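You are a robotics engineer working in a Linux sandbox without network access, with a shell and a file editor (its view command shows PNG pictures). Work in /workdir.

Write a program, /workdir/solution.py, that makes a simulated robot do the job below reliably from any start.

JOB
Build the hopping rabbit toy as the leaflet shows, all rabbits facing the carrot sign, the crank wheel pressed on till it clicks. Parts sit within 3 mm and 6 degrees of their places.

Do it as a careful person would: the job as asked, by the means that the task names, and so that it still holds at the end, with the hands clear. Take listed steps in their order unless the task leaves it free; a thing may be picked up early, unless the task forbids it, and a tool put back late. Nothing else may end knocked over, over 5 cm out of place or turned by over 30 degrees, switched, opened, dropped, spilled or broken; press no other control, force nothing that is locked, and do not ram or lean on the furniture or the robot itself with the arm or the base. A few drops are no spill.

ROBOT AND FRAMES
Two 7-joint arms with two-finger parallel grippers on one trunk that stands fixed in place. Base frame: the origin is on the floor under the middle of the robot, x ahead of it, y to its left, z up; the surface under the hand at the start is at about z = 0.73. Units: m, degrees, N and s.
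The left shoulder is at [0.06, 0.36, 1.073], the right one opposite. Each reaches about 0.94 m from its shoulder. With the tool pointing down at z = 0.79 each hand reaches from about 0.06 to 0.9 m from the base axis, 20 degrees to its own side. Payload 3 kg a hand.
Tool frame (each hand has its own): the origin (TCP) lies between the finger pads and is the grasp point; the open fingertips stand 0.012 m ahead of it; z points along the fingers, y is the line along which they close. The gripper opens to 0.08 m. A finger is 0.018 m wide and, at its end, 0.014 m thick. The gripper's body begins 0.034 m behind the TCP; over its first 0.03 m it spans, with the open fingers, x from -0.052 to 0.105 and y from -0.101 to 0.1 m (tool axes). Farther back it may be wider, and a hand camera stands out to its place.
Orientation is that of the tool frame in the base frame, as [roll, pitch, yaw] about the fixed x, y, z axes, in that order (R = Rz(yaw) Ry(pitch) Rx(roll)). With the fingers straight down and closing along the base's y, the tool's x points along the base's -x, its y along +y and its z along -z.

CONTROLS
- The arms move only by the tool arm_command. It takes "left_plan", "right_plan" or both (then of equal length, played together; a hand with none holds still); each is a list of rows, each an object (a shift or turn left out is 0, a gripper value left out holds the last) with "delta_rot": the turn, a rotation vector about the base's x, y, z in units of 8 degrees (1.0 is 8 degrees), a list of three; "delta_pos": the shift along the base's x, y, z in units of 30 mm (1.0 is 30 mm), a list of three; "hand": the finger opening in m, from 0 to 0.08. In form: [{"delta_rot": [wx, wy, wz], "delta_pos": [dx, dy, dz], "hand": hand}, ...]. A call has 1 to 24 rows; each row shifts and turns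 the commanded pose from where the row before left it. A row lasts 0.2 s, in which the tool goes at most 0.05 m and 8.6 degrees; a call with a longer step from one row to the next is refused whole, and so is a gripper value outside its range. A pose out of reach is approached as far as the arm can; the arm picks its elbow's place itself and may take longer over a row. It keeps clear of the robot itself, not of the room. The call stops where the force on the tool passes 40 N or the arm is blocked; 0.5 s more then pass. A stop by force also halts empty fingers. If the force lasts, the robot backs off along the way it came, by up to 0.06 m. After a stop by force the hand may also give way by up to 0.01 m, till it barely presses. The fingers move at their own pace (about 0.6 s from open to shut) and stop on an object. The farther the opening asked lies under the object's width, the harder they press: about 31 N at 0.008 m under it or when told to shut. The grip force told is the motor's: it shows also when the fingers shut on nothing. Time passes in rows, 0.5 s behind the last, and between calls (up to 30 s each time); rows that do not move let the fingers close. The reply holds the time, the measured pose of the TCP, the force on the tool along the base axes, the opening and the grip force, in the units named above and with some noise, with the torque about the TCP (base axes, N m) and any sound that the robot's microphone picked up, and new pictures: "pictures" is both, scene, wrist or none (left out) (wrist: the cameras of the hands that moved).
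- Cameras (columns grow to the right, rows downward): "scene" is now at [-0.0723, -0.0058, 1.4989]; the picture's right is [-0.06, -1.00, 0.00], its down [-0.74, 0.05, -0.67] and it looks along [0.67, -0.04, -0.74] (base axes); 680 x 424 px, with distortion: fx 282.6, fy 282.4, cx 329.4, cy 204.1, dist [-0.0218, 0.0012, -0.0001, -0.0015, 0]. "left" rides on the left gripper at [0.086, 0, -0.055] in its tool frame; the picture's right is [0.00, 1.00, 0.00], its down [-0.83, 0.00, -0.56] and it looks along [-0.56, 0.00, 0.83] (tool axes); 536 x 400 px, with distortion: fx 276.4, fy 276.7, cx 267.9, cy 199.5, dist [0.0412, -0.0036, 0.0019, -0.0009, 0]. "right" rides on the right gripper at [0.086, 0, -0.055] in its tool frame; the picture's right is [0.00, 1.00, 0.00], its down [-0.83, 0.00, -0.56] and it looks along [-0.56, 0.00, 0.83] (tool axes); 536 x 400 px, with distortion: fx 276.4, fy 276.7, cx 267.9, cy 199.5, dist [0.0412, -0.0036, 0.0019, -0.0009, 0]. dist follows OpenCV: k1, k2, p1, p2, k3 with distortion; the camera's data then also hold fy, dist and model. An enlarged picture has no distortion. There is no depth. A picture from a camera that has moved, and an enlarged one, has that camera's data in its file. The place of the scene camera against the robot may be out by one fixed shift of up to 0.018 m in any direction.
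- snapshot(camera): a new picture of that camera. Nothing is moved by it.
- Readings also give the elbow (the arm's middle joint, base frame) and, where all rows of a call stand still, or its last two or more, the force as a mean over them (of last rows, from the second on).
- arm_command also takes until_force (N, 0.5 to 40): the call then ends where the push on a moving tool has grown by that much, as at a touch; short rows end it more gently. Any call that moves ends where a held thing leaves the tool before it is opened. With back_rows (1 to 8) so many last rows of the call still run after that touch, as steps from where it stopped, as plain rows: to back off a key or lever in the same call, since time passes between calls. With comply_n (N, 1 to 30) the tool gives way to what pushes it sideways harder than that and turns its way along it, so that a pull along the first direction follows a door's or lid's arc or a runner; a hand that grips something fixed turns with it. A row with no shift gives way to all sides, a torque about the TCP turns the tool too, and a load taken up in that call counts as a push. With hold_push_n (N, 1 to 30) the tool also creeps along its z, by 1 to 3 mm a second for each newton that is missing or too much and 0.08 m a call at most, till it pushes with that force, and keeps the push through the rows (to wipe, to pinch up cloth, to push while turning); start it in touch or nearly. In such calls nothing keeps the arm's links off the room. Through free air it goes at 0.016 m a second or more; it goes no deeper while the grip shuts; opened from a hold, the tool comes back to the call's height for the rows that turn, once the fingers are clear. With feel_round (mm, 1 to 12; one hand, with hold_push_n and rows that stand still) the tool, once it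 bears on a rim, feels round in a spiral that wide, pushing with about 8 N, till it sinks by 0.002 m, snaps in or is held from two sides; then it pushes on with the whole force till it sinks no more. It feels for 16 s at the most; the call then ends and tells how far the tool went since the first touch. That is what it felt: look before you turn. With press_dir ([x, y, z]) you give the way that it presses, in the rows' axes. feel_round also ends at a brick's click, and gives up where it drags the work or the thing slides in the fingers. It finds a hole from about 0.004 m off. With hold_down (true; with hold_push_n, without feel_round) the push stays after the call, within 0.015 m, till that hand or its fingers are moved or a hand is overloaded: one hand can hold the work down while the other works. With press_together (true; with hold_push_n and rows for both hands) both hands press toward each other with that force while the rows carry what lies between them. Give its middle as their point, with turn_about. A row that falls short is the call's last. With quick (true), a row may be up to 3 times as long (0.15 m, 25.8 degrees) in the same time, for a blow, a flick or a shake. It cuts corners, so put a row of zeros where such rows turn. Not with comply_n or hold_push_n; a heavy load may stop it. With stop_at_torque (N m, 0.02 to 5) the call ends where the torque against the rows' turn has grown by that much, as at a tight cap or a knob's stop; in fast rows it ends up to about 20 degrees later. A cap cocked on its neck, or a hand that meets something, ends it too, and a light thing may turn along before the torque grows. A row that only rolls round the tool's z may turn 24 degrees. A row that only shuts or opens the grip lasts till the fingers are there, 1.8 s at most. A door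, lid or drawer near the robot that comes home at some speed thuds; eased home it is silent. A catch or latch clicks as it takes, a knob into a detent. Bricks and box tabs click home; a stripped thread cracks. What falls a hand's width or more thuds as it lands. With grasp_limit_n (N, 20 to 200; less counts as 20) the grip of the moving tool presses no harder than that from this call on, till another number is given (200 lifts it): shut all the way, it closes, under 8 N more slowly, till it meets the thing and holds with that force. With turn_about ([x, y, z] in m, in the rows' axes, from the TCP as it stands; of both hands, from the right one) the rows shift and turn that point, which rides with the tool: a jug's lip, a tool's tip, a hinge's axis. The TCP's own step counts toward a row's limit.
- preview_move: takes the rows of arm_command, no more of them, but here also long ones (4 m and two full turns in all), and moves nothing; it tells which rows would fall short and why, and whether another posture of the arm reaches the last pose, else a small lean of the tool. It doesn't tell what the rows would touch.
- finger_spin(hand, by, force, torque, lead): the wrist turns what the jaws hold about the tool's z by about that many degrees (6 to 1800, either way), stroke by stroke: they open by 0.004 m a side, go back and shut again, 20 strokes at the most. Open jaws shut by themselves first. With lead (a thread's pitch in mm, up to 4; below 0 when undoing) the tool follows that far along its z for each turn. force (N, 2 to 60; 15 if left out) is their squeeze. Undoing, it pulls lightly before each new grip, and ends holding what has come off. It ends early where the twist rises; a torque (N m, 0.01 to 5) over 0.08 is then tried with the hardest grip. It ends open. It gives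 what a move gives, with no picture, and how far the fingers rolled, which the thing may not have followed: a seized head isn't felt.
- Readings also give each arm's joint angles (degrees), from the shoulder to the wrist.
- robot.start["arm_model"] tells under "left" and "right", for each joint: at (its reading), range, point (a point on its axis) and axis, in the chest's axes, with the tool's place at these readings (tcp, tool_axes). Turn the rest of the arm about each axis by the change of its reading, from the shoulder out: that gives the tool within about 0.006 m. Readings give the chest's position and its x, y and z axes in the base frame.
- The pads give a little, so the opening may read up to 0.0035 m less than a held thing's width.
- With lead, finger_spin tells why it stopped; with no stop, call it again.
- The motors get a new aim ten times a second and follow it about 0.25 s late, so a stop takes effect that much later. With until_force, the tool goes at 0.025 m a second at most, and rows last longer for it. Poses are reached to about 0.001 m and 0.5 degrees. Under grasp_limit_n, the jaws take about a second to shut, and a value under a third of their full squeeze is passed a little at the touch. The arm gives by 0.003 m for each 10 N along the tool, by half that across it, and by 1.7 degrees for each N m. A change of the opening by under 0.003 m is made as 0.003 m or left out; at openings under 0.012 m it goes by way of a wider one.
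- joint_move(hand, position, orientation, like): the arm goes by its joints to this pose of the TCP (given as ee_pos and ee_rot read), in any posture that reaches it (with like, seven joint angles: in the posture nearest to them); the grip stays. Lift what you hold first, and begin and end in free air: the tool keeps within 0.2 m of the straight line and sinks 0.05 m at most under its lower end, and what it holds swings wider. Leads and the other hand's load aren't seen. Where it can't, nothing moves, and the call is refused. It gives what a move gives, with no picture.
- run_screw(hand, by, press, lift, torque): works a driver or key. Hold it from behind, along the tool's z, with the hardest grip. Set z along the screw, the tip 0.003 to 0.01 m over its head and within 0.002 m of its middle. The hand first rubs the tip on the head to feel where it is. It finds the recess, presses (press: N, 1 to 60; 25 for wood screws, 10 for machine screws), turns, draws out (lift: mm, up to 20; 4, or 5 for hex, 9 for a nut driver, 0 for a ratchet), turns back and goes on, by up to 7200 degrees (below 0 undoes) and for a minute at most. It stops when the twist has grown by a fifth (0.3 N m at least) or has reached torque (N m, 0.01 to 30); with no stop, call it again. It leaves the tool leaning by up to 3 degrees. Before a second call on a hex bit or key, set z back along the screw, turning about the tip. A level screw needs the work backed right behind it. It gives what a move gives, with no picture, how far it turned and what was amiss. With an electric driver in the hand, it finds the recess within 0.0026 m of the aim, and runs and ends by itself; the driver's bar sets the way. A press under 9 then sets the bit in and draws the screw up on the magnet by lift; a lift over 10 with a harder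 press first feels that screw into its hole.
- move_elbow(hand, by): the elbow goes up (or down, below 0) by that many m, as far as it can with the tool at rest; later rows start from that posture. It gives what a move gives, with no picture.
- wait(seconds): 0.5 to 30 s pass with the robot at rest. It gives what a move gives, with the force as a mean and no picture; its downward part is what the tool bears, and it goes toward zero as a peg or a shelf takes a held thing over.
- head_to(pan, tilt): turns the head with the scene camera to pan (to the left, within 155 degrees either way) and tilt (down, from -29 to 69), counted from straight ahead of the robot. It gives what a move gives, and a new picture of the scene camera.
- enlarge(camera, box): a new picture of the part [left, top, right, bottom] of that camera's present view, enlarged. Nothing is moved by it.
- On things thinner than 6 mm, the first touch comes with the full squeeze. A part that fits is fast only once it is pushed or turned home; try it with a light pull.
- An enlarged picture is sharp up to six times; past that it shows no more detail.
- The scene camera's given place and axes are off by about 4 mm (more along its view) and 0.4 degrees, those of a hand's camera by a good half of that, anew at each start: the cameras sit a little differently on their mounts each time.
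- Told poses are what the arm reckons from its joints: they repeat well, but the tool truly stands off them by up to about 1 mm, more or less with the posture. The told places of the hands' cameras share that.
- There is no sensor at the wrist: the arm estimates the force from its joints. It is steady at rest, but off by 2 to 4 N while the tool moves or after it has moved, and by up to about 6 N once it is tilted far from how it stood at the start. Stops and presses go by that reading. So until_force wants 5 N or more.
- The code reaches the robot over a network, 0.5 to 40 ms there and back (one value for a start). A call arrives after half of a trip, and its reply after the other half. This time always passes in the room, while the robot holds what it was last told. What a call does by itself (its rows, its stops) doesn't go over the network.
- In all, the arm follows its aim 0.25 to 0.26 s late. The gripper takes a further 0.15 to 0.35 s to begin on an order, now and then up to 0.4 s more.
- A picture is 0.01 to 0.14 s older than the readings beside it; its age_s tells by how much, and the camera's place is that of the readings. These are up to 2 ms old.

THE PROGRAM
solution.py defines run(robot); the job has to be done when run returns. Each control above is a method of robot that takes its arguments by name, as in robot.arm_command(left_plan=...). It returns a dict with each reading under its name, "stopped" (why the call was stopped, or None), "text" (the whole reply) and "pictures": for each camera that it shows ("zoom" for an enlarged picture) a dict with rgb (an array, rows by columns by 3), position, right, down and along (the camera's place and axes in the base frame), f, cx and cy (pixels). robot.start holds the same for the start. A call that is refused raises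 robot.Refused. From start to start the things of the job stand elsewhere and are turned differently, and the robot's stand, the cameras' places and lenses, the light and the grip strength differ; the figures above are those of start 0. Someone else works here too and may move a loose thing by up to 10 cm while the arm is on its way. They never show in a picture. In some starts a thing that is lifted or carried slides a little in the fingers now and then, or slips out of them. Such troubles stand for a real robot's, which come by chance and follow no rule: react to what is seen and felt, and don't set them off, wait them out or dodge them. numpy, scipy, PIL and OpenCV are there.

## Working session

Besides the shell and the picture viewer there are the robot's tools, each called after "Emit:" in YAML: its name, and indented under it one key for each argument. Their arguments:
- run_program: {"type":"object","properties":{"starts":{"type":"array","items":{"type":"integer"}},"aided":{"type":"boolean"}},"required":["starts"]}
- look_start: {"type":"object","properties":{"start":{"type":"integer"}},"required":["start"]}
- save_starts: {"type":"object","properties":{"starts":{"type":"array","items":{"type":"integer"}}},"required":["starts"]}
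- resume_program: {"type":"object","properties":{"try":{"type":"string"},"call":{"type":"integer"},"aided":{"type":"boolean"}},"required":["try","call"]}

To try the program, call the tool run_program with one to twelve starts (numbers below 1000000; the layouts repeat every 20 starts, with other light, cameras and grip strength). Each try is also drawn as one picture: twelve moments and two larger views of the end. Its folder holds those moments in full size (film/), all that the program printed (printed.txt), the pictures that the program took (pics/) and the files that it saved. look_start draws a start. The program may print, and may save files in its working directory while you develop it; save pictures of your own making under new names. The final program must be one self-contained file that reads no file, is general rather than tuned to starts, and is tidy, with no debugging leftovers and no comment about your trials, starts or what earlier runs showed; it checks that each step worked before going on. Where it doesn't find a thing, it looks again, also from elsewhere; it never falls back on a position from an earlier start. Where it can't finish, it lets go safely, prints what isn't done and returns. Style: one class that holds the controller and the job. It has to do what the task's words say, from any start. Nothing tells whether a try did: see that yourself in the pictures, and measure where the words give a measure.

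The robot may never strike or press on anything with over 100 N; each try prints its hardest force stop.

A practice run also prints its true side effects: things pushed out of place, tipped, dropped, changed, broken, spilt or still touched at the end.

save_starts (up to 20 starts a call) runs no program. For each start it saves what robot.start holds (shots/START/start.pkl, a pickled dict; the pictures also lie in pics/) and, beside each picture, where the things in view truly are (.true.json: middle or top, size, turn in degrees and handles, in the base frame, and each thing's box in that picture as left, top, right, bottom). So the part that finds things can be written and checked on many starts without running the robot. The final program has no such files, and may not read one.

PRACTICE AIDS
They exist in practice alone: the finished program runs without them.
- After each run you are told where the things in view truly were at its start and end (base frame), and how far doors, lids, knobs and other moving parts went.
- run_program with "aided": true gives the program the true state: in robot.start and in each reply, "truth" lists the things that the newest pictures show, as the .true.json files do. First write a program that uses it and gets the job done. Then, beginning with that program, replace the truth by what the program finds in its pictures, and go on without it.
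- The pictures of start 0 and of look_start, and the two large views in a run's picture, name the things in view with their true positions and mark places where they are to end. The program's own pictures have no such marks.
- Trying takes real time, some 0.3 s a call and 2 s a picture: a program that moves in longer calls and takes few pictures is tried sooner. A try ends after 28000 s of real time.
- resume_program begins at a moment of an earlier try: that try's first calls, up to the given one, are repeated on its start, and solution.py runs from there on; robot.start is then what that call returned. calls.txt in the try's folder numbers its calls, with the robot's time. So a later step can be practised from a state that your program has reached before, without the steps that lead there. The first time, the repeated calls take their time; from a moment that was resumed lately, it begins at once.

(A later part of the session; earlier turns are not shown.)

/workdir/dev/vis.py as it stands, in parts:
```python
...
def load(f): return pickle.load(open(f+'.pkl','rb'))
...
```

View /workdir/pics/t.png

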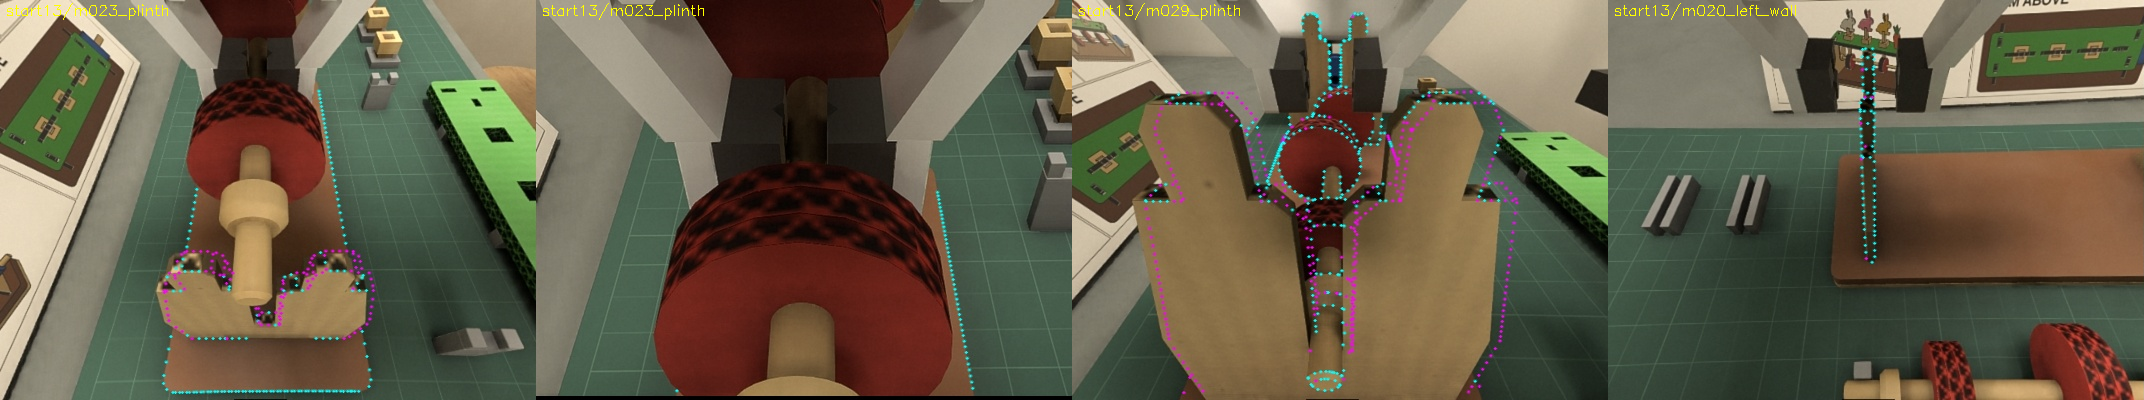

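```bash
cd /workdir && dev/lg 027_start9 140 | grep '==.*call\|carrot sign +0' | tr '\n' ';' | cut -c1-900; python - <<'E'
import pickle,cv2,numpy as np,glob
P=[]
for k,i in ((21,0),(25,0),(28,0),(32,0),(43,0),(58,0),(74,1),(76,0)):
    try: d=pickle.load(open('runs/027_start9/v%03d.pkl'%k,'rb'))
    except: continue
    im=d['views'][min(i,len(d['views'])-1)][0][...,::-1]; im=im if d['side']=='head' else im[::-1,::-1]
    p=cv2.resize(im,(536,400)); cv2.putText(p,'v%d'%k,(5,15),0,.5,(0,255,255)); P.append(p)
while len(P)%4: P.append(P[0]*0)
cv2.imwrite('pics/t.png',np.vstack([np.hstack(P[:4]),np.hstack(P[4:])]))
E
```

```text
== right wall call 9 t 2;== left wall call 35 t 32;== cam shaft call 59 t 54;== crank wheel call 80 t 79;== deck call 114 t 134;== left guide call 148 t 176;== middle guide call 172 t 206;== right guide call 195 t 230;== yellow rabbit call 218 t 255;== pink rabbit call 247 t 290;== white rabbit call 272 t 317;== carrot sign call 295 t 341; v073 c299 carrot sign +0 moved [0.08 1.44 -0.75 -0.01 -0.06 0.08] match (0.76, 170) true None; v074 c302 carrot sign +0 moved [-0.12 0.3 0.56 -0.03 -0.03 -0.05] match (0.74, 192) true None; v075 c307 carrot sign +0 HELD moved [-0.01 -1.09 0.91 -0.63 0.05 -0.] match (0.82, 114) true None; v076 c310 carrot sign +0 HELD moved [0.05 0.17 -0.07 -0.14 -0.06 0.05] match (0.88, 127) true None; v077 c313 carrot sign +0 HELD moved [-0.04 0.17 0.04 -0.08 0.04 -0.] match (0.83, 58) true None; v078 c319 carrot sign +0 moved [0.14 -0.02 -0.11 -0.01 -0.1 0.05] match 
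```

View /workdir/pics/t.png

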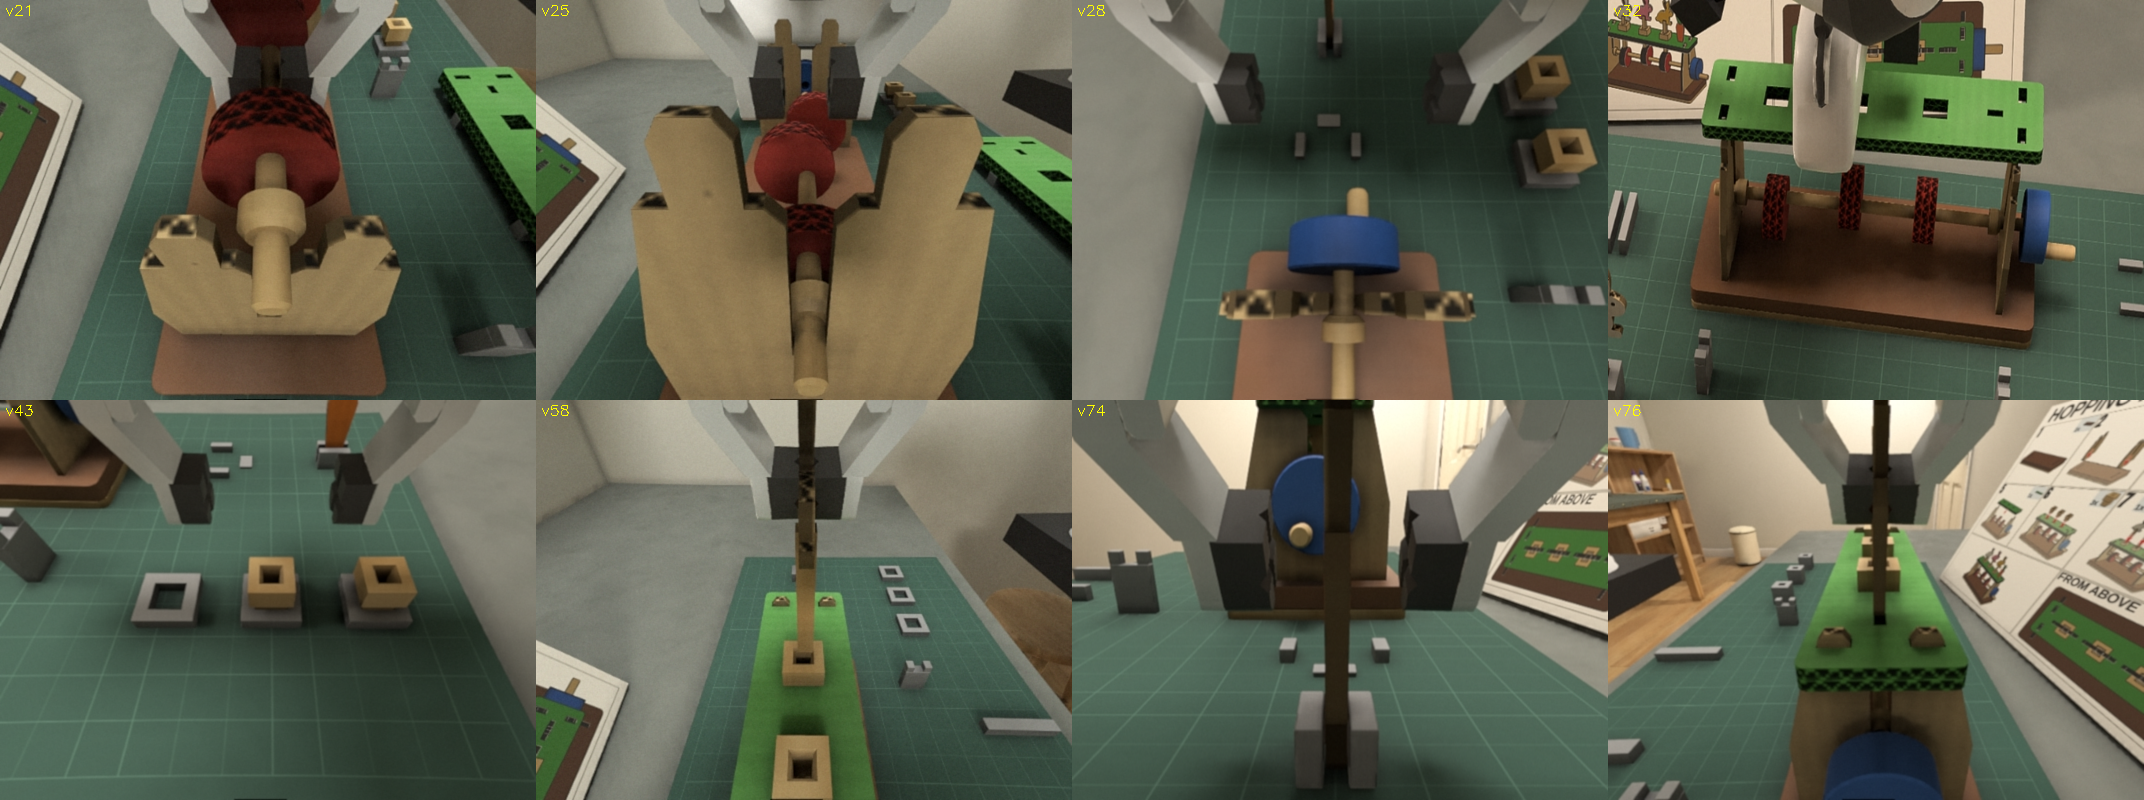

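```bash
cd /workdir && cat mk.sh && wc src/*.py dev/hook.py && cat src/10_geom.py src/20_kit.py
```

```text
#!/bin/bash
# mk.sh final | mk.sh 'python settings' [extra file]
cd /workdir
if [ "$1" = final ]; then cat src/*.py > solution.py; else cat src/*.py dev/hook.py $2 > solution.py; echo "$1" >> solution.py; fi
python -c "import ast;ast.parse(open('solution.py').read())"
  197  1032  7617 src/10_geom.py
  110   966  6661 src/20_kit.py
  204  1411 10787 src/30_vision.py
  423  2404 22386 src/40_job.py
   88   685  5750 dev/hook.py
 1022  6498 53201 total
"""Builds the hopping rabbit toy.

Every part is known by its shape. Its pose is found by fitting the shape's edges to
the cameras' pictures, in its holder, in the fingers and on the toy.

Lengths are in mm and angles in degrees. A pose is a 4 x 4 matrix. The axes of the mat,
the toy and each upright part are: x away from the reader, y to the left, z up.
"""
from collections import namedtuple

import cv2
import numpy as np
from scipy.ndimage import gaussian_filter1d
from scipy.spatial.transform import Rotation


# ---------------------------------------------------------------- poses

def shift(x=0.0, y=0.0, z=0.0):
    pose = np.eye(4)
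    pose[:3, 3] = x, y, z
    return pose


def turn(x=0.0, y=0.0, z=0.0):
    """The turn by this rotation vector."""
    pose = np.eye(4)
    pose[:3, :3] = Rotation.from_rotvec([x, y, z], degrees=True).as_matrix()
    return pose


def step(six):
    return shift(*six[:3]) @ turn(*six[3:])


def inverse(pose):
    back = np.eye(4)
    back[:3, :3] = pose[:3, :3].T
    back[:3, 3] = -pose[:3, :3].T @ pose[:3, 3]
    return back


def rotation_vector(matrix):
    return Rotation.from_matrix(matrix[:3, :3]).as_rotvec(degrees=True)


def offset(pose, origin):
    """Shift and turn of a pose in the axes of another, as six numbers."""
    relative = inverse(origin) @ pose
    return np.r_[relative[:3, 3], rotation_vector(relative)]


def carry(pose, points):
    return points @ pose[:3, :3].T + pose[:3, 3]


def unit(vectors):
    return vectors / np.maximum(np.linalg.norm(vectors, axis=-1, keepdims=True), 1e-9)


def heading(pose):
    return np.degrees(np.arctan2(pose[1, 0] - pose[0, 1], pose[0, 0] + pose[1, 1]))


def levelled(pose):
    return shift(*pose[:3, 3]) @ turn(z=heading(pose))


def raised(pose, height):
    return shift(z=height) @ pose


def aimed(yaw, lean=0.0):
    """A tool that points down, leaning away from its camera, which at yaw 0 is on the robot's side."""
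    return turn(z=yaw) @ turn(y=-lean) @ np.diag([-1.0, 1.0, -1.0, 1.0])


# ---------------------------------------------------------------- shapes

Prism = namedtuple("Prism", "rings low high frame taper centre radius")
Shape = namedtuple("Shape", "prisms ends normals sharp corners")

ALONG_Z = np.eye(4)
ALONG_Y = np.array([[-1.0, 0, 0, 0], [0, 0, 1, 0], [0, 1, 0, 0], [0, 0, 0, 1]])
ALONG_X = np.array([[0.0, 0, 1, 0], [1, 0, 0, 0], [0, 1, 0, 0], [0, 0, 0, 1]])


def rectangle(width, height, u=0.0, v=0.0):
    return np.array([[-1, -1], [1, -1], [1, 1], [-1, 1]]) * [width / 2, height / 2] + [u, v]


def circle(radius, u=0.0, v=0.0, sides=32):
    angles = np.arange(sides) * 2 * np.pi / sides
    return radius * np.c_[np.cos(angles), np.sin(angles)] + [u, v]


def rounded(width, height, radius):
    arcs = np.radians(np.arange(4)[:, None] * 90 + 180 + np.linspace(0, 90, 5))
    middles = rectangle(width - 2 * radius, height - 2 * radius)[:, None]
    return (middles + radius * np.stack([np.cos(arcs), np.sin(arcs)], -1)).reshape(-1, 2)


def mirrored(right_half):
    half = np.array(right_half, float)
    return np.vstack([half, half[half[:, 0] > 0][::-1] * [-1, 1]])


def prism(outline, low, high, frame=ALONG_Z, holes=(), taper=(1.0, 1.0)):
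    """An anticlockwise outline drawn out from low to high along the frame's z."""
    outline = np.array(outline, float)
    middle = (outline.min(0) + outline.max(0)) / 2
    radius = np.hypot(np.linalg.norm(outline - middle, axis=1).max(), (high - low) / 2)
    centre = carry(frame, np.r_[middle, (low + high) / 2])
    return Prism([outline] + [hole[::-1] for hole in holes], low, high, frame, taper, centre, radius)


def block(x, y, z):
    return prism(rectangle(x[1] - x[0], y[1] - y[0], np.mean(x), np.mean(y)), *z)


def prism_edges(body):
    """Each edge as its ends, the normals of its two faces, and whether it is a crease."""
    edges = []
    up = np.array([0.0, 0.0, 1.0])
    for index, ring in enumerate(body.rings):
        middle = ring.mean(0)
        low, high = (np.c_[middle + (ring - middle) * (1 if index else scale), np.full(len(ring), z)]
                     for scale, z in zip(body.taper, (body.low, body.high)))
        sides = unit(np.cross(np.roll(low, -1, 0) - low, high - low))
        for i, side in enumerate(sides):
            j = (i + 1) % len(ring)
            edges.append((low[i], low[j], -up, -up if index else side, True))
            edges.append((high[i], high[j], up, up if index else side, True))
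            if index == 0:
                edges.append((low[i], high[i], sides[i - 1], side, sides[i - 1] @ side < 0.87))
    spin = body.frame[:3, :3]
    return [(carry(body.frame, np.array([a, b])), np.array([spin @ m, spin @ n]), crease)
            for a, b, m, n, crease in edges]


def shape(*prisms, lines=None):
    """Prisms as one rigid thing; with lines, these stand for its edges."""
    if lines is None:
        edges = [edge for body in prisms for edge in prism_edges(body)]
    else:
        edges = [(np.array(line, float), np.zeros((2, 3)), True) for line in lines]
    ends, normals, sharp = (np.array(column) for column in zip(*edges))
    return Shape(prisms, ends, normals, sharp, np.unique(ends.reshape(-1, 3).round(2), axis=0))


def joined(*placed):
    """The (shape, pose) pairs as one shape."""
    prisms = [body._replace(frame=pose @ body.frame, centre=carry(pose, body.centre))
              for thing, pose in placed for body in thing.prisms]
    return Shape(prisms, np.vstack([carry(pose, thing.ends) for thing, pose in placed]),
                 np.vstack([thing.normals @ pose[:3, :3].T for thing, pose in placed]),
                 np.concatenate([thing.sharp for thing, _ in placed]),
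                 np.vstack([carry(pose, thing.corners) for thing, pose in placed]))


def hidden_by(body, points, eye):
    """Which of the points the prism hides from the eye (all in the prism's frame)."""
    ray = eye - points
    rise = np.where(np.abs(ray[:, 2]) < 1e-9, 1e-9, ray[:, 2])
    caps = np.sort((np.array([[body.low], [body.high]]) - points[:, 2]) / rise, axis=0)
    enter, leave = np.maximum(caps[0], 0.3 / np.linalg.norm(ray, axis=1)), np.minimum(caps[1], 1.0)
    start = (points + ray * enter[:, None])[:, None, :2]
    run = (ray * (leave - enter)[:, None])[:, None, :2]
    middle = body.rings[0].mean(0)
    rings = [middle + (body.rings[0] - middle) * min(body.taper)] + body.rings[1:]
    corner = np.vstack(rings)
    side = np.vstack([np.roll(ring, -1, 0) for ring in rings]) - corner
    gap = corner - start
    cross = run[..., 0] * side[:, 1] - run[..., 1] * side[:, 0]
    cross = np.where(np.abs(cross) < 1e-12, 1e-12, cross)
    on_ray = (gap[..., 0] * side[:, 1] - gap[..., 1] * side[:, 0]) / cross
    on_side = (gap[..., 0] * run[..., 1] - gap[..., 1] * run[..., 0]) / cross
    crossing = (on_ray > 0) & (on_side >= 0) & (on_side < 1)
    return (leave > enter) & ((crossing & (on_ray < 1)).any(1) | (crossing.sum(1) % 2 == 1))


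def in_sight(points, eye, scene):
    """Which points the eye sees past the scene's (shape, pose) pairs."""
    seen = np.ones(len(points), bool)
    ray = unit(points - eye)
    reach = np.linalg.norm(points - eye, axis=1)
    for thing, pose in scene:
        for body in thing.prisms:
            centre = carry(pose, body.centre) - eye
            depth = ray @ centre
            near = seen & (centre @ centre - depth ** 2 < body.radius ** 2) & (depth - body.radius < reach)
            if near.any():
                back = inverse(pose @ body.frame)
                seen[near] = ~hidden_by(body, carry(back, points[near]), carry(back, eye))
    return seen


# ---------------------------------------------------------------- the kit

WALL_Y = 100.0
CAM_Y = (66.0, 12.0, -42.0)
CARROT_Y = -82.0
CAM_RADIUS = 20.0
CAM_CENTRES = ((0.0, -7.0), (6.06, 3.5), (-6.06, 3.5))

PLINTH = shape(prism(rounded(100, 250, 6), 0, 18, holes=[rectangle(44.5, 5.5, 0, y) for y in (WALL_Y, -WALL_Y)]))
WALL = shape(prism(mirrored([
    (19.5, 0), (22, 3.5), (22, 11), (40, 11), (40, 51), (29, 93), (23, 93), (23, 104.5), (20.5, 108),
    (13.5, 108), (11, 104.5), (11, 93), (7.8, 93), (4.35, 89), (4.35, 45)]), -2.5, 2.5, ALONG_Y))
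SHAFT = shape(
    prism(circle(4), -126.4, -124, ALONG_Y, taper=(0.62, 1)),
    prism(circle(4), -124, 111, ALONG_Y),
    prism(circle(4), 111, 112, ALONG_Y, taper=(1, 0.74)),
    prism(circle(8), 88, 94.1, ALONG_Y),
    prism(circle(8), 94.1, 96.4, ALONG_Y, taper=(1, 0.74)),
    prism(circle(8), -94.1, -88, ALONG_Y),
    prism(circle(8), -96.4, -94.1, ALONG_Y, taper=(0.74, 1)),
    *[prism(circle(CAM_RADIUS, -x, z), y - 7.2, y + 7.2, ALONG_Y) for y, (x, z) in zip(CAM_Y, CAM_CENTRES)])
CRANK = shape(
    prism(circle(22, sides=48), -0.8, 0, ALONG_Y, holes=[circle(4.8)], taper=(1, 0.962)),
    prism(circle(22, sides=48), -16.3, -0.8, ALONG_Y),
    prism(circle(22, sides=48), -17.1, -16.3, ALONG_Y, taper=(0.962, 1)),
    prism(circle(5, 0, -14), -39, -17.1, ALONG_Y))
DECK = shape(prism(rounded(58, 228, 4.3), 0, 10, holes=(
    [rectangle(12.6, 5.6, x, y) for x in (17, -17) for y in (WALL_Y, -WALL_Y)]
    + [rectangle(16.4, 16.4, 0, y) for y in CAM_Y] + [rectangle(5.4, 10.4, 0, CARROT_Y)])))
GUIDE = shape(
    prism(rectangle(16, 16), 0, 2.5, taper=(13 / 16, 1)),
    prism(rectangle(16, 16), 2.5, 14),
    prism(rectangle(22, 22), 14, 26, holes=[rectangle(11.4, 11.4)]))
RABBIT = shape(
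    prism(rectangle(8, 8), 0, 1.6, taper=(0.63, 1)),
    prism(rectangle(8, 8), 1.6, 70),
    prism([(-15.5, 62), (9.5, 62), (12.1, 63.4), (15.6, 66.4), (19, 65.5), (22.3, 66.8), (23.8, 70.1),
           (22.6, 73.6), (19, 74.9), (18.2, 80.5), (13.8, 85.7), (8.1, 88.8), (-1.6, 89.2), (-2.5, 94.3),
           (0.8, 100.6), (2.9, 107.6), (2.8, 112.1), (0.1, 113.7), (-3.2, 110.5), (-6.3, 105.1), (-8, 111.4),
           (-10.4, 114.3), (-13.1, 111.3), (-13.8, 104.6), (-12.9, 96.2), (-17.7, 94.6), (-21.5, 90.9),
           (-22.7, 86.9), (-21, 82.7), (-16.9, 80.2), (-12.4, 79.8), (-13.1, 74.1), (-11.4, 68.4),
           (-15.6, 67.8), (-17.9, 66.5), (-18, 63.6)], -2.5, 2.5, ALONG_X))
CARROT = shape(prism(mirrored([
    (3.5, 0), (4.8, 2.5), (4.8, 13), (6.5, 13), (10.5, 43), (8, 51), (4, 51), (11, 69), (4, 64), (0, 74)]), -2.5, 2.5, ALONG_X))
MAT = shape(block((-160, 160), (-350, 350), (-20, 0)))
HOLDERS = shape(
    *[block((48, 92), (y + side * 5.3 - 2.5, y + side * 5.3 + 2.5), (0, 10)) for y in (190, 245) for side in (1, -1)],
    *[block((-81, -59), (y - 11, y + 11), (0, 20)) for y in (170, 242, 314)],
    *[block((-86, -54), (y - 16, y + 16), (0, 8)) for y in (-185, -240, -295)],
    *[block((-56, -34), (y - 4, y + 4), (0, 26)) for y in (104, -104)],
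    *[block((x - 3, x + 3), (y - 4, y + 4), (26, 34)) for x in (-53, -37) for y in (104, -104)],
    *[block((x - 2.5, x + 2.5), (-301, -279), (0, 10)) for x in (64.7, 75.3)],
    *[block((-151, -93), (y - 4, y + 4), (0, 10)) for y in (50, -50)],
    *[block((x - 3, x + 3), (-207, -189), (0, 5)) for x in (51, 89)])

Grip = namedtuple("Grip", "side point yaw leans")
Part = namedtuple("Part", "shape home seat parent depth within width grips")
WALL_GRIPS = [Grip("left", (-17, 0, 79), 0, (0, 15)), Grip("right", (-17, 0, 79), 0, (0, 35))]
GUIDE_GRIPS = [Grip(side, (0, 0, 24), 0, (0, 30)) for side in ("right", "left")]
RABBIT_GRIPS = [Grip("left", (0, -2, 83), -90, (15, 45))]
PARTS = {
    "plinth": Part(PLINTH, (60, 0, 0), (0, 0, 0), None, 0, None, 100, []),
    "right wall": Part(WALL, (70, 190, 0), (0, -WALL_Y, 7), "plinth", 11, (0.6, 0.15), 5, WALL_GRIPS),
    "left wall": Part(WALL, (70, 245, 0), (0, WALL_Y, 7), "plinth", 11, (0.6, 0.15), 5, WALL_GRIPS),
    "cam shaft": Part(SHAFT, (-45, 0, 30), (0, 0, 56), "plinth", 52, (0.6, 0.6), 8,
                      [Grip("left", (0, 39, 0), -90, (0, 0)), Grip("right", (0, -65, 0), 90, (0, 0))]),
    "crank wheel": Part(CRANK, (70, -189.5, 22), (0, -112, 56), "cam shaft", 14, None, 43,
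                        [Grip("right", (0, -11, -4), -90, (-15, -15))]),
    "deck": Part(DECK, (-122, 0, 10), (0, 0, 100), "plinth", 15, (0.6, 0.15), 58,
                 [Grip("left", (0, 22, 5), -90, (0, 0)), Grip("right", (0, -22, 5), 90, (0, 0))]),
    "left guide": Part(GUIDE, (-70, -185, 0), (0, CAM_Y[0], 96), "deck", 14, (0.4, 0.4), 22, GUIDE_GRIPS),
    "middle guide": Part(GUIDE, (-70, -240, 0), (0, CAM_Y[1], 96), "deck", 14, (0.4, 0.4), 22, GUIDE_GRIPS),
    "right guide": Part(GUIDE, (-70, -295, 0), (0, CAM_Y[2], 96), "deck", 14, (0.4, 0.4), 22, GUIDE_GRIPS),
    "yellow rabbit": Part(RABBIT, (-70, 314, 0), (0, CAM_Y[2], 79.3), "right guide", 43, (0.4, 0.4), 5, RABBIT_GRIPS),
    "pink rabbit": Part(RABBIT, (-70, 242, 0), (0, CAM_Y[1], 79.3), "middle guide", 43, (0.4, 0.4), 5, RABBIT_GRIPS),
    "white rabbit": Part(RABBIT, (-70, 170, 0), (0, CAM_Y[0], 69), "left guide", 53, (0.4, 0.4), 5, RABBIT_GRIPS),
    "carrot sign": Part(CARROT, (70, -290, 0), (0, CARROT_Y, 97), "deck", 13, (0.15, 0.6), 5,
                        [Grip("right", (0, 0, 44), 90, (30, 40))]),
}
KIT = joined((MAT, np.eye(4)), *[(part.shape, shift(*part.home)) for part in PARTS.values()])


# ---------------------------------------------------------------- the hand

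GROOVE = 3.7
HAND_UNDERSIDE = np.array(
    [(x, y, -34) for x in (-22, 22) for y in range(-100, 101, 25)]
    + [(x, y, z) for x, z in ((-52, -38), (74, -64), (92, -52), (111, -75)) for y in (-18, 18)], float)
HAND = shape(block((-22, 22), (-100, 100), (-100, -34)), block((-52, 111), (-18, 18), (-88, -50)),
             prism(circle(50, sides=12), -280, -100))


def fingers(gap):
    """Both fingers, as far as they hide things from the hand's camera."""
    side_view = np.array([(0, 10.7), (0, -5.8), (7.5, -5.8), (8, -36), (36, -36), (16, -5), (15.5, 10.7)])
    finger = shape(prism(side_view + [gap / 2, 0], -10, 10, ALONG_X))
    return joined((finger, np.eye(4)), (finger, turn(z=180)))


def pad_edges(gap):
    """The edges of the black pads that the hand's camera sees best."""
    one = np.array([[(9, 9.75, -5.24), (9, 9.75, 9.96)], [(9, 1, 9.96), (9, 9.5, 9.96)],
                    [(-8.8, 1, -5.24), (-8.8, 6, -5.24)]]) + [0, gap / 2, 0]
    return shape(lines=np.vstack([one, one * [1, -1, 1]]))


def cube(centre, half):
    return centre + half * (np.indices((2, 2, 2)).reshape(3, -1).T * 2 - 1)
```

```bash
cd /workdir && cat src/30_vision.py
```

```text
# ---------------------------------------------------------------- pictures

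View = namedtuple("View", "image camera focal centre dist scene")
Fit = namedtuple("Fit", "pose match samples")


def told_camera(picture):
    camera = shift(*np.multiply(picture["position"], 1000))
    axes = np.stack([picture["right"], picture["down"], picture["along"]], 1)
    camera[:3, :3] = Rotation.from_matrix(axes).as_matrix()
    return camera


def as_view(picture, camera, scene=()):
    focal = np.array([picture["f"], picture.get("fy", picture["f"])])
    centre = np.array([picture["cx"], picture["cy"]]) - 0.5
    return View(picture["rgb"].astype(np.float32), camera, focal, centre, picture.get("dist", np.zeros(5)), scene)


def project(view, points):
    """Pixel coordinates and depths of points given in the base frame."""
    local = (points - view.camera[:3, 3]) @ view.camera[:3, :3]
    depth = np.maximum(local[..., 2], 1e-3)
    x, y = np.clip(local[..., 0] / depth, -2, 2), np.clip(local[..., 1] / depth, -2, 2)
    k1, k2, p1, p2, k3 = view.dist
    r = x * x + y * y
    bulge = 1 + r * (k1 + r * (k2 + r * k3))
    bent = np.stack([x * bulge + 2 * p1 * x * y + p2 * (r + 2 * x * x),
                     y * bulge + p1 * (r + 2 * y * y) + 2 * p2 * x * y], -1)
    return bent * view.focal + view.centre, local[..., 2]


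def in_frame(view, pixels, margin):
    height, width = view.image.shape[:2]
    return ((pixels > margin) & (pixels < np.array([width, height]) - 1 - margin)).all(-1)


def box_around(view, points, margin=16, least=0.2):
    """The part of the picture to enlarge for these points, or None if that gains nothing."""
    size = np.array(view.image.shape[1::-1])
    pixels = project(view, points)[0]
    low, high = np.maximum(pixels.min(0) - margin, 0), np.minimum(pixels.max(0) + margin, size)
    share = max(((high - low) / size).max(), least)
    if share > 0.85 or (high <= low).any():
        return None
    corner = np.clip((low + high - share * size) / 2, 0, size - share * size)
    return [int(value) for value in np.r_[corner, corner + share * size]]


def sample(image, pixels):
    flat = pixels.reshape(len(pixels), -1, 2).astype(np.float32)
    values = cv2.remap(image, flat, None, cv2.INTER_LINEAR, borderMode=cv2.BORDER_REPLICATE)
    return values.reshape(*pixels.shape[:-1], -1)


def colour_at(view, points):
    return sample(view.image, project(view, points)[0])


def edge_points(thing, pose, view, others=(), spacing=7.0):
    """Points on the thing's visible edges (in its frame), and the edges' normals in the picture."""
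    eye = view.camera[:3, 3]
    sight = unit(carry(inverse(pose), eye) - thing.ends.mean(1))
    facing = np.einsum("efk,ek->ef", thing.normals, sight)
    front = facing >= 0
    drawn = (front[:, 0] != front[:, 1]) | (thing.sharp & (facing.min(1) >= 0))
    ends = thing.ends[drawn]
    pixels, depth = project(view, carry(pose, ends))
    length = np.linalg.norm(pixels[:, 1] - pixels[:, 0], axis=1) * (depth.max(1) > 10)
    total = np.r_[0, np.cumsum(np.minimum(length, 4000))]
    marks = np.arange(spacing / 2, total[-1], spacing)
    edge = np.searchsorted(total, marks) - 1
    part = (marks - total[edge]) / np.diff(total)[edge]
    run = ends[edge, 1] - ends[edge, 0]
    points = ends[edge, 0] + run * part[:, None]
    pixels, depth = project(view, carry(pose, points))
    keep = in_frame(view, pixels, 4) & (depth > 20)
    keep[keep] = in_sight(carry(pose, points[keep]), eye, [(thing, pose), *others, *view.scene])
    tangent = unit(project(view, carry(pose, points[keep] + 0.05 * unit(run[keep])))[0] - pixels[keep])
    return points[keep], tangent[:, ::-1] * [1, -1]


def edges_near(view, pixels, normals, span):
    """Along each normal the four best steps in colour: their distances and strengths."""
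    across = np.arange(-span - 3, span + 3.1, 0.5)
    along = np.linspace(-3, 3, 5)
    tangents = normals[:, ::-1] * [-1, 1]
    grid = (pixels[:, None, None] + across[:, None, None] * normals[:, None, None]
            + along[:, None] * tangents[:, None, None])
    slope = gaussian_filter1d(sample(view.image, grid).mean(2), 1.6, axis=1, order=1)
    strength = 2 * np.linalg.norm(slope, axis=2)
    before, here, after = strength[:, :-2], strength[:, 1:-1], strength[:, 2:]
    peaks = np.where((here > before) & (here >= after) & (here > 2.5), here, 0)
    place = across[1:-1] + 0.25 * (before - after) / np.minimum(before - 2 * here + after, -1e-6)
    best = np.argsort(-peaks / (1 + (across[1:-1] / span) ** 2), axis=1)[:, :4]
    return np.take_along_axis(place, best, 1), np.take_along_axis(peaks, best, 1)


def pixel_slopes(view, pose, points, normals):
    """How far the points move along their normals for a small shift and turn of the pose."""
    to_camera = inverse(view.camera) @ pose
    local = carry(to_camera, points)
    flat = normals * view.focal / local[:, 2:]
    push = np.c_[flat, -(flat * local[:, :2]).sum(1) / local[:, 2]] @ to_camera[:3, :3]
    return np.c_[push, np.radians(np.cross(points, push))]


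def best_change(slopes, place, trust, reach, stiffness, away):
    """The small change of pose that puts most points on an edge, out of many starting guesses."""
    likely = np.linalg.inv((slopes.T / reach ** 2) @ slopes * 12 / len(reach) + stiffness)
    changes = np.random.default_rng(0).standard_normal((32, 6)) @ np.linalg.cholesky(likely).T
    changes[0] = 0
    products = (slopes[:, :, None] * slopes[:, None]).reshape(-1, 36)
    for share in np.geomspace(0.3, 0.08, 8):
        scale = np.maximum(reach * share, 0.7)
        closeness = 1 / (1 + ((place - (changes @ slopes.T)[..., None]) / scale[:, None]) ** 2)
        pull = trust * closeness ** 2
        weight = pull.max(2) / (4 * scale ** 2)
        target = place[np.arange(len(place)), pull.argmax(2)]
        score = (trust * closeness).max(2).sum(1) / 4 - ((changes + away) @ stiffness * (changes + away)).sum(1)
        changes = np.linalg.solve((weight @ products).reshape(-1, 6, 6) + stiffness,
                                  ((weight * target) @ slopes - stiffness @ away)[..., None])[..., 0]
    return changes[score.argmax()]


def fit(thing, guess, views, spread, others=(), spans=(2.5, 0.8), prior=None):
    """Draws the thing's edges onto those in the views, from up to the spans away.

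    The spread tells how far the pose may be from the prior, in the prior's shifts and turns.
    """
    prior = guess if prior is None else prior
    pose, match, count = guess, 0.0, 0
    stiffness = np.diag(np.asarray(spread, float) ** -2.0)
    for span in spans:
        rows = []
        for view in views:
            points, normals = edge_points(thing, pose, view, others)
            if len(points):
                pixels, depth = project(view, carry(pose, points))
                reach = float(np.clip(span * view.focal[0] / np.median(depth), 2, 30))
                place, strength = edges_near(view, pixels, normals, reach)
                rows.append((pixel_slopes(view, pose, points, normals), place, strength, np.full(len(points), reach)))
        if not rows:
            return Fit(guess, 0.0, 0)
        slopes, place, strength, reach = (np.concatenate(column) for column in zip(*rows))
        change = best_change(slopes, place, strength / (strength + 6), reach, stiffness, offset(pose, prior))
        pose = pose @ step(change)
        miss = np.abs(place - (slopes @ change)[:, None])
        match, count = ((miss < 1.2) & (strength > 0)).any(1).mean(), len(miss)
    return Fit(pose, match, count)


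def edge_field(image):
    """Per pixel, the edge's normal as a doubled angle, of length 1 where the edge is plain."""
    light = cv2.GaussianBlur(np.sqrt(image + 10), (0, 0), 0.8)
    across, down = (cv2.Sobel(light, cv2.CV_32F, *order, scale=1 / 8) for order in ((1, 0), (0, 1)))
    parts = np.dstack([(across ** 2 - down ** 2).sum(2), (2 * across * down).sum(2), (across ** 2 + down ** 2).sum(2)])
    parts = cv2.GaussianBlur(parts, (0, 0), 0.8)
    return cv2.GaussianBlur(parts[..., :2] / (parts[..., 2:] + 0.15), (0, 0), 0.8)


def search(thing, guesses, view, reach, others=(), count=3):
    """The poses, shifted level from the guesses by up to reach, whose edges best meet the picture's."""
    field = cv2.copyMakeBorder(edge_field(view.image), 1, 1, 1, 1, cv2.BORDER_CONSTANT, value=0)
    found = []
    for guess in guesses:
        points, normals = edge_points(thing, guess, view, others, spacing=3.0)
        if len(points) < 8:
            continue
        some = np.unique(np.linspace(0, len(points) - 1, 140).astype(int))
        points, (across, down) = carry(guess, points[some]), normals[some].T
        pitch = max(2.0 * np.median(project(view, points)[1]) / view.focal[0], reach / 60)
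        line = np.arange(-(reach // pitch), reach // pitch + 1) * pitch
        shifts = np.stack([*np.meshgrid(line, line), np.zeros((len(line), len(line)))], -1).reshape(-1, 3)
        seen = sample(field, project(view, points + shifts[:, None])[0] + 1)
        score = (seen[..., 0] @ (across ** 2 - down ** 2) + seen[..., 1] @ (2 * across * down)) / len(points)
        grid = score.reshape(len(line), -1).astype(np.float32)
        peaks = np.flatnonzero(grid == cv2.dilate(grid, np.ones((5, 5))))
        found += [(score[i], shift(*shifts[i]) @ guess) for i in peaks[np.argsort(-score[peaks])[:count]]]
    return [pose for _, pose in sorted(found, key=lambda entry: -entry[0])[:count]]


def find_mat(view, height):
    """The rough pose of the green mat, with the brown plinth on its far half, and how well it agrees."""
    cell, origin = 10.0, np.array([-100.0, -1000.0])
    rows, columns = np.mgrid[:160, :200]
    pixels = project(view, np.dstack([origin[0] + rows * cell, origin[1] + columns * cell, 0 * rows + height]))[0]
    red, green, _ = np.moveaxis(sample(view.image, pixels), 2, 0)
    tint = np.where(in_frame(view, pixels, 0), (green - red) / (green + red + 10), np.nan)
    tint = np.nan_to_num(np.clip((tint - np.nanmedian(tint)) / 0.08 - 1, -1, 1), nan=-0.5).astype(np.float32)
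    best = -np.inf, None
    ahead, aside = np.mgrid[-45:46, -45:46] * cell
    for yaw in range(-180, 180, 3):
        x, y = np.moveaxis(np.dstack([ahead, aside]) @ turn(z=yaw)[:2, :2], 2, 0)
        mat, rim = (abs(x) < 160) & (abs(y) < 350), (abs(x) < 200) & (abs(y) < 390)
        plinth = (abs(x - 70) < 50) & (abs(y) < 125)
        pattern = (2.0 * mat - rim - 2.0 * plinth).astype(np.float32)
        agreement = cv2.matchTemplate(tint, pattern, cv2.TM_CCORR) / rim.sum()
        place = np.unravel_index(agreement.argmax(), agreement.shape)
        if agreement[place] > best[0]:
            best = agreement[place], shift(*(origin + (np.array(place) + 45) * cell), height) @ turn(z=yaw)
    return best[::-1]
```

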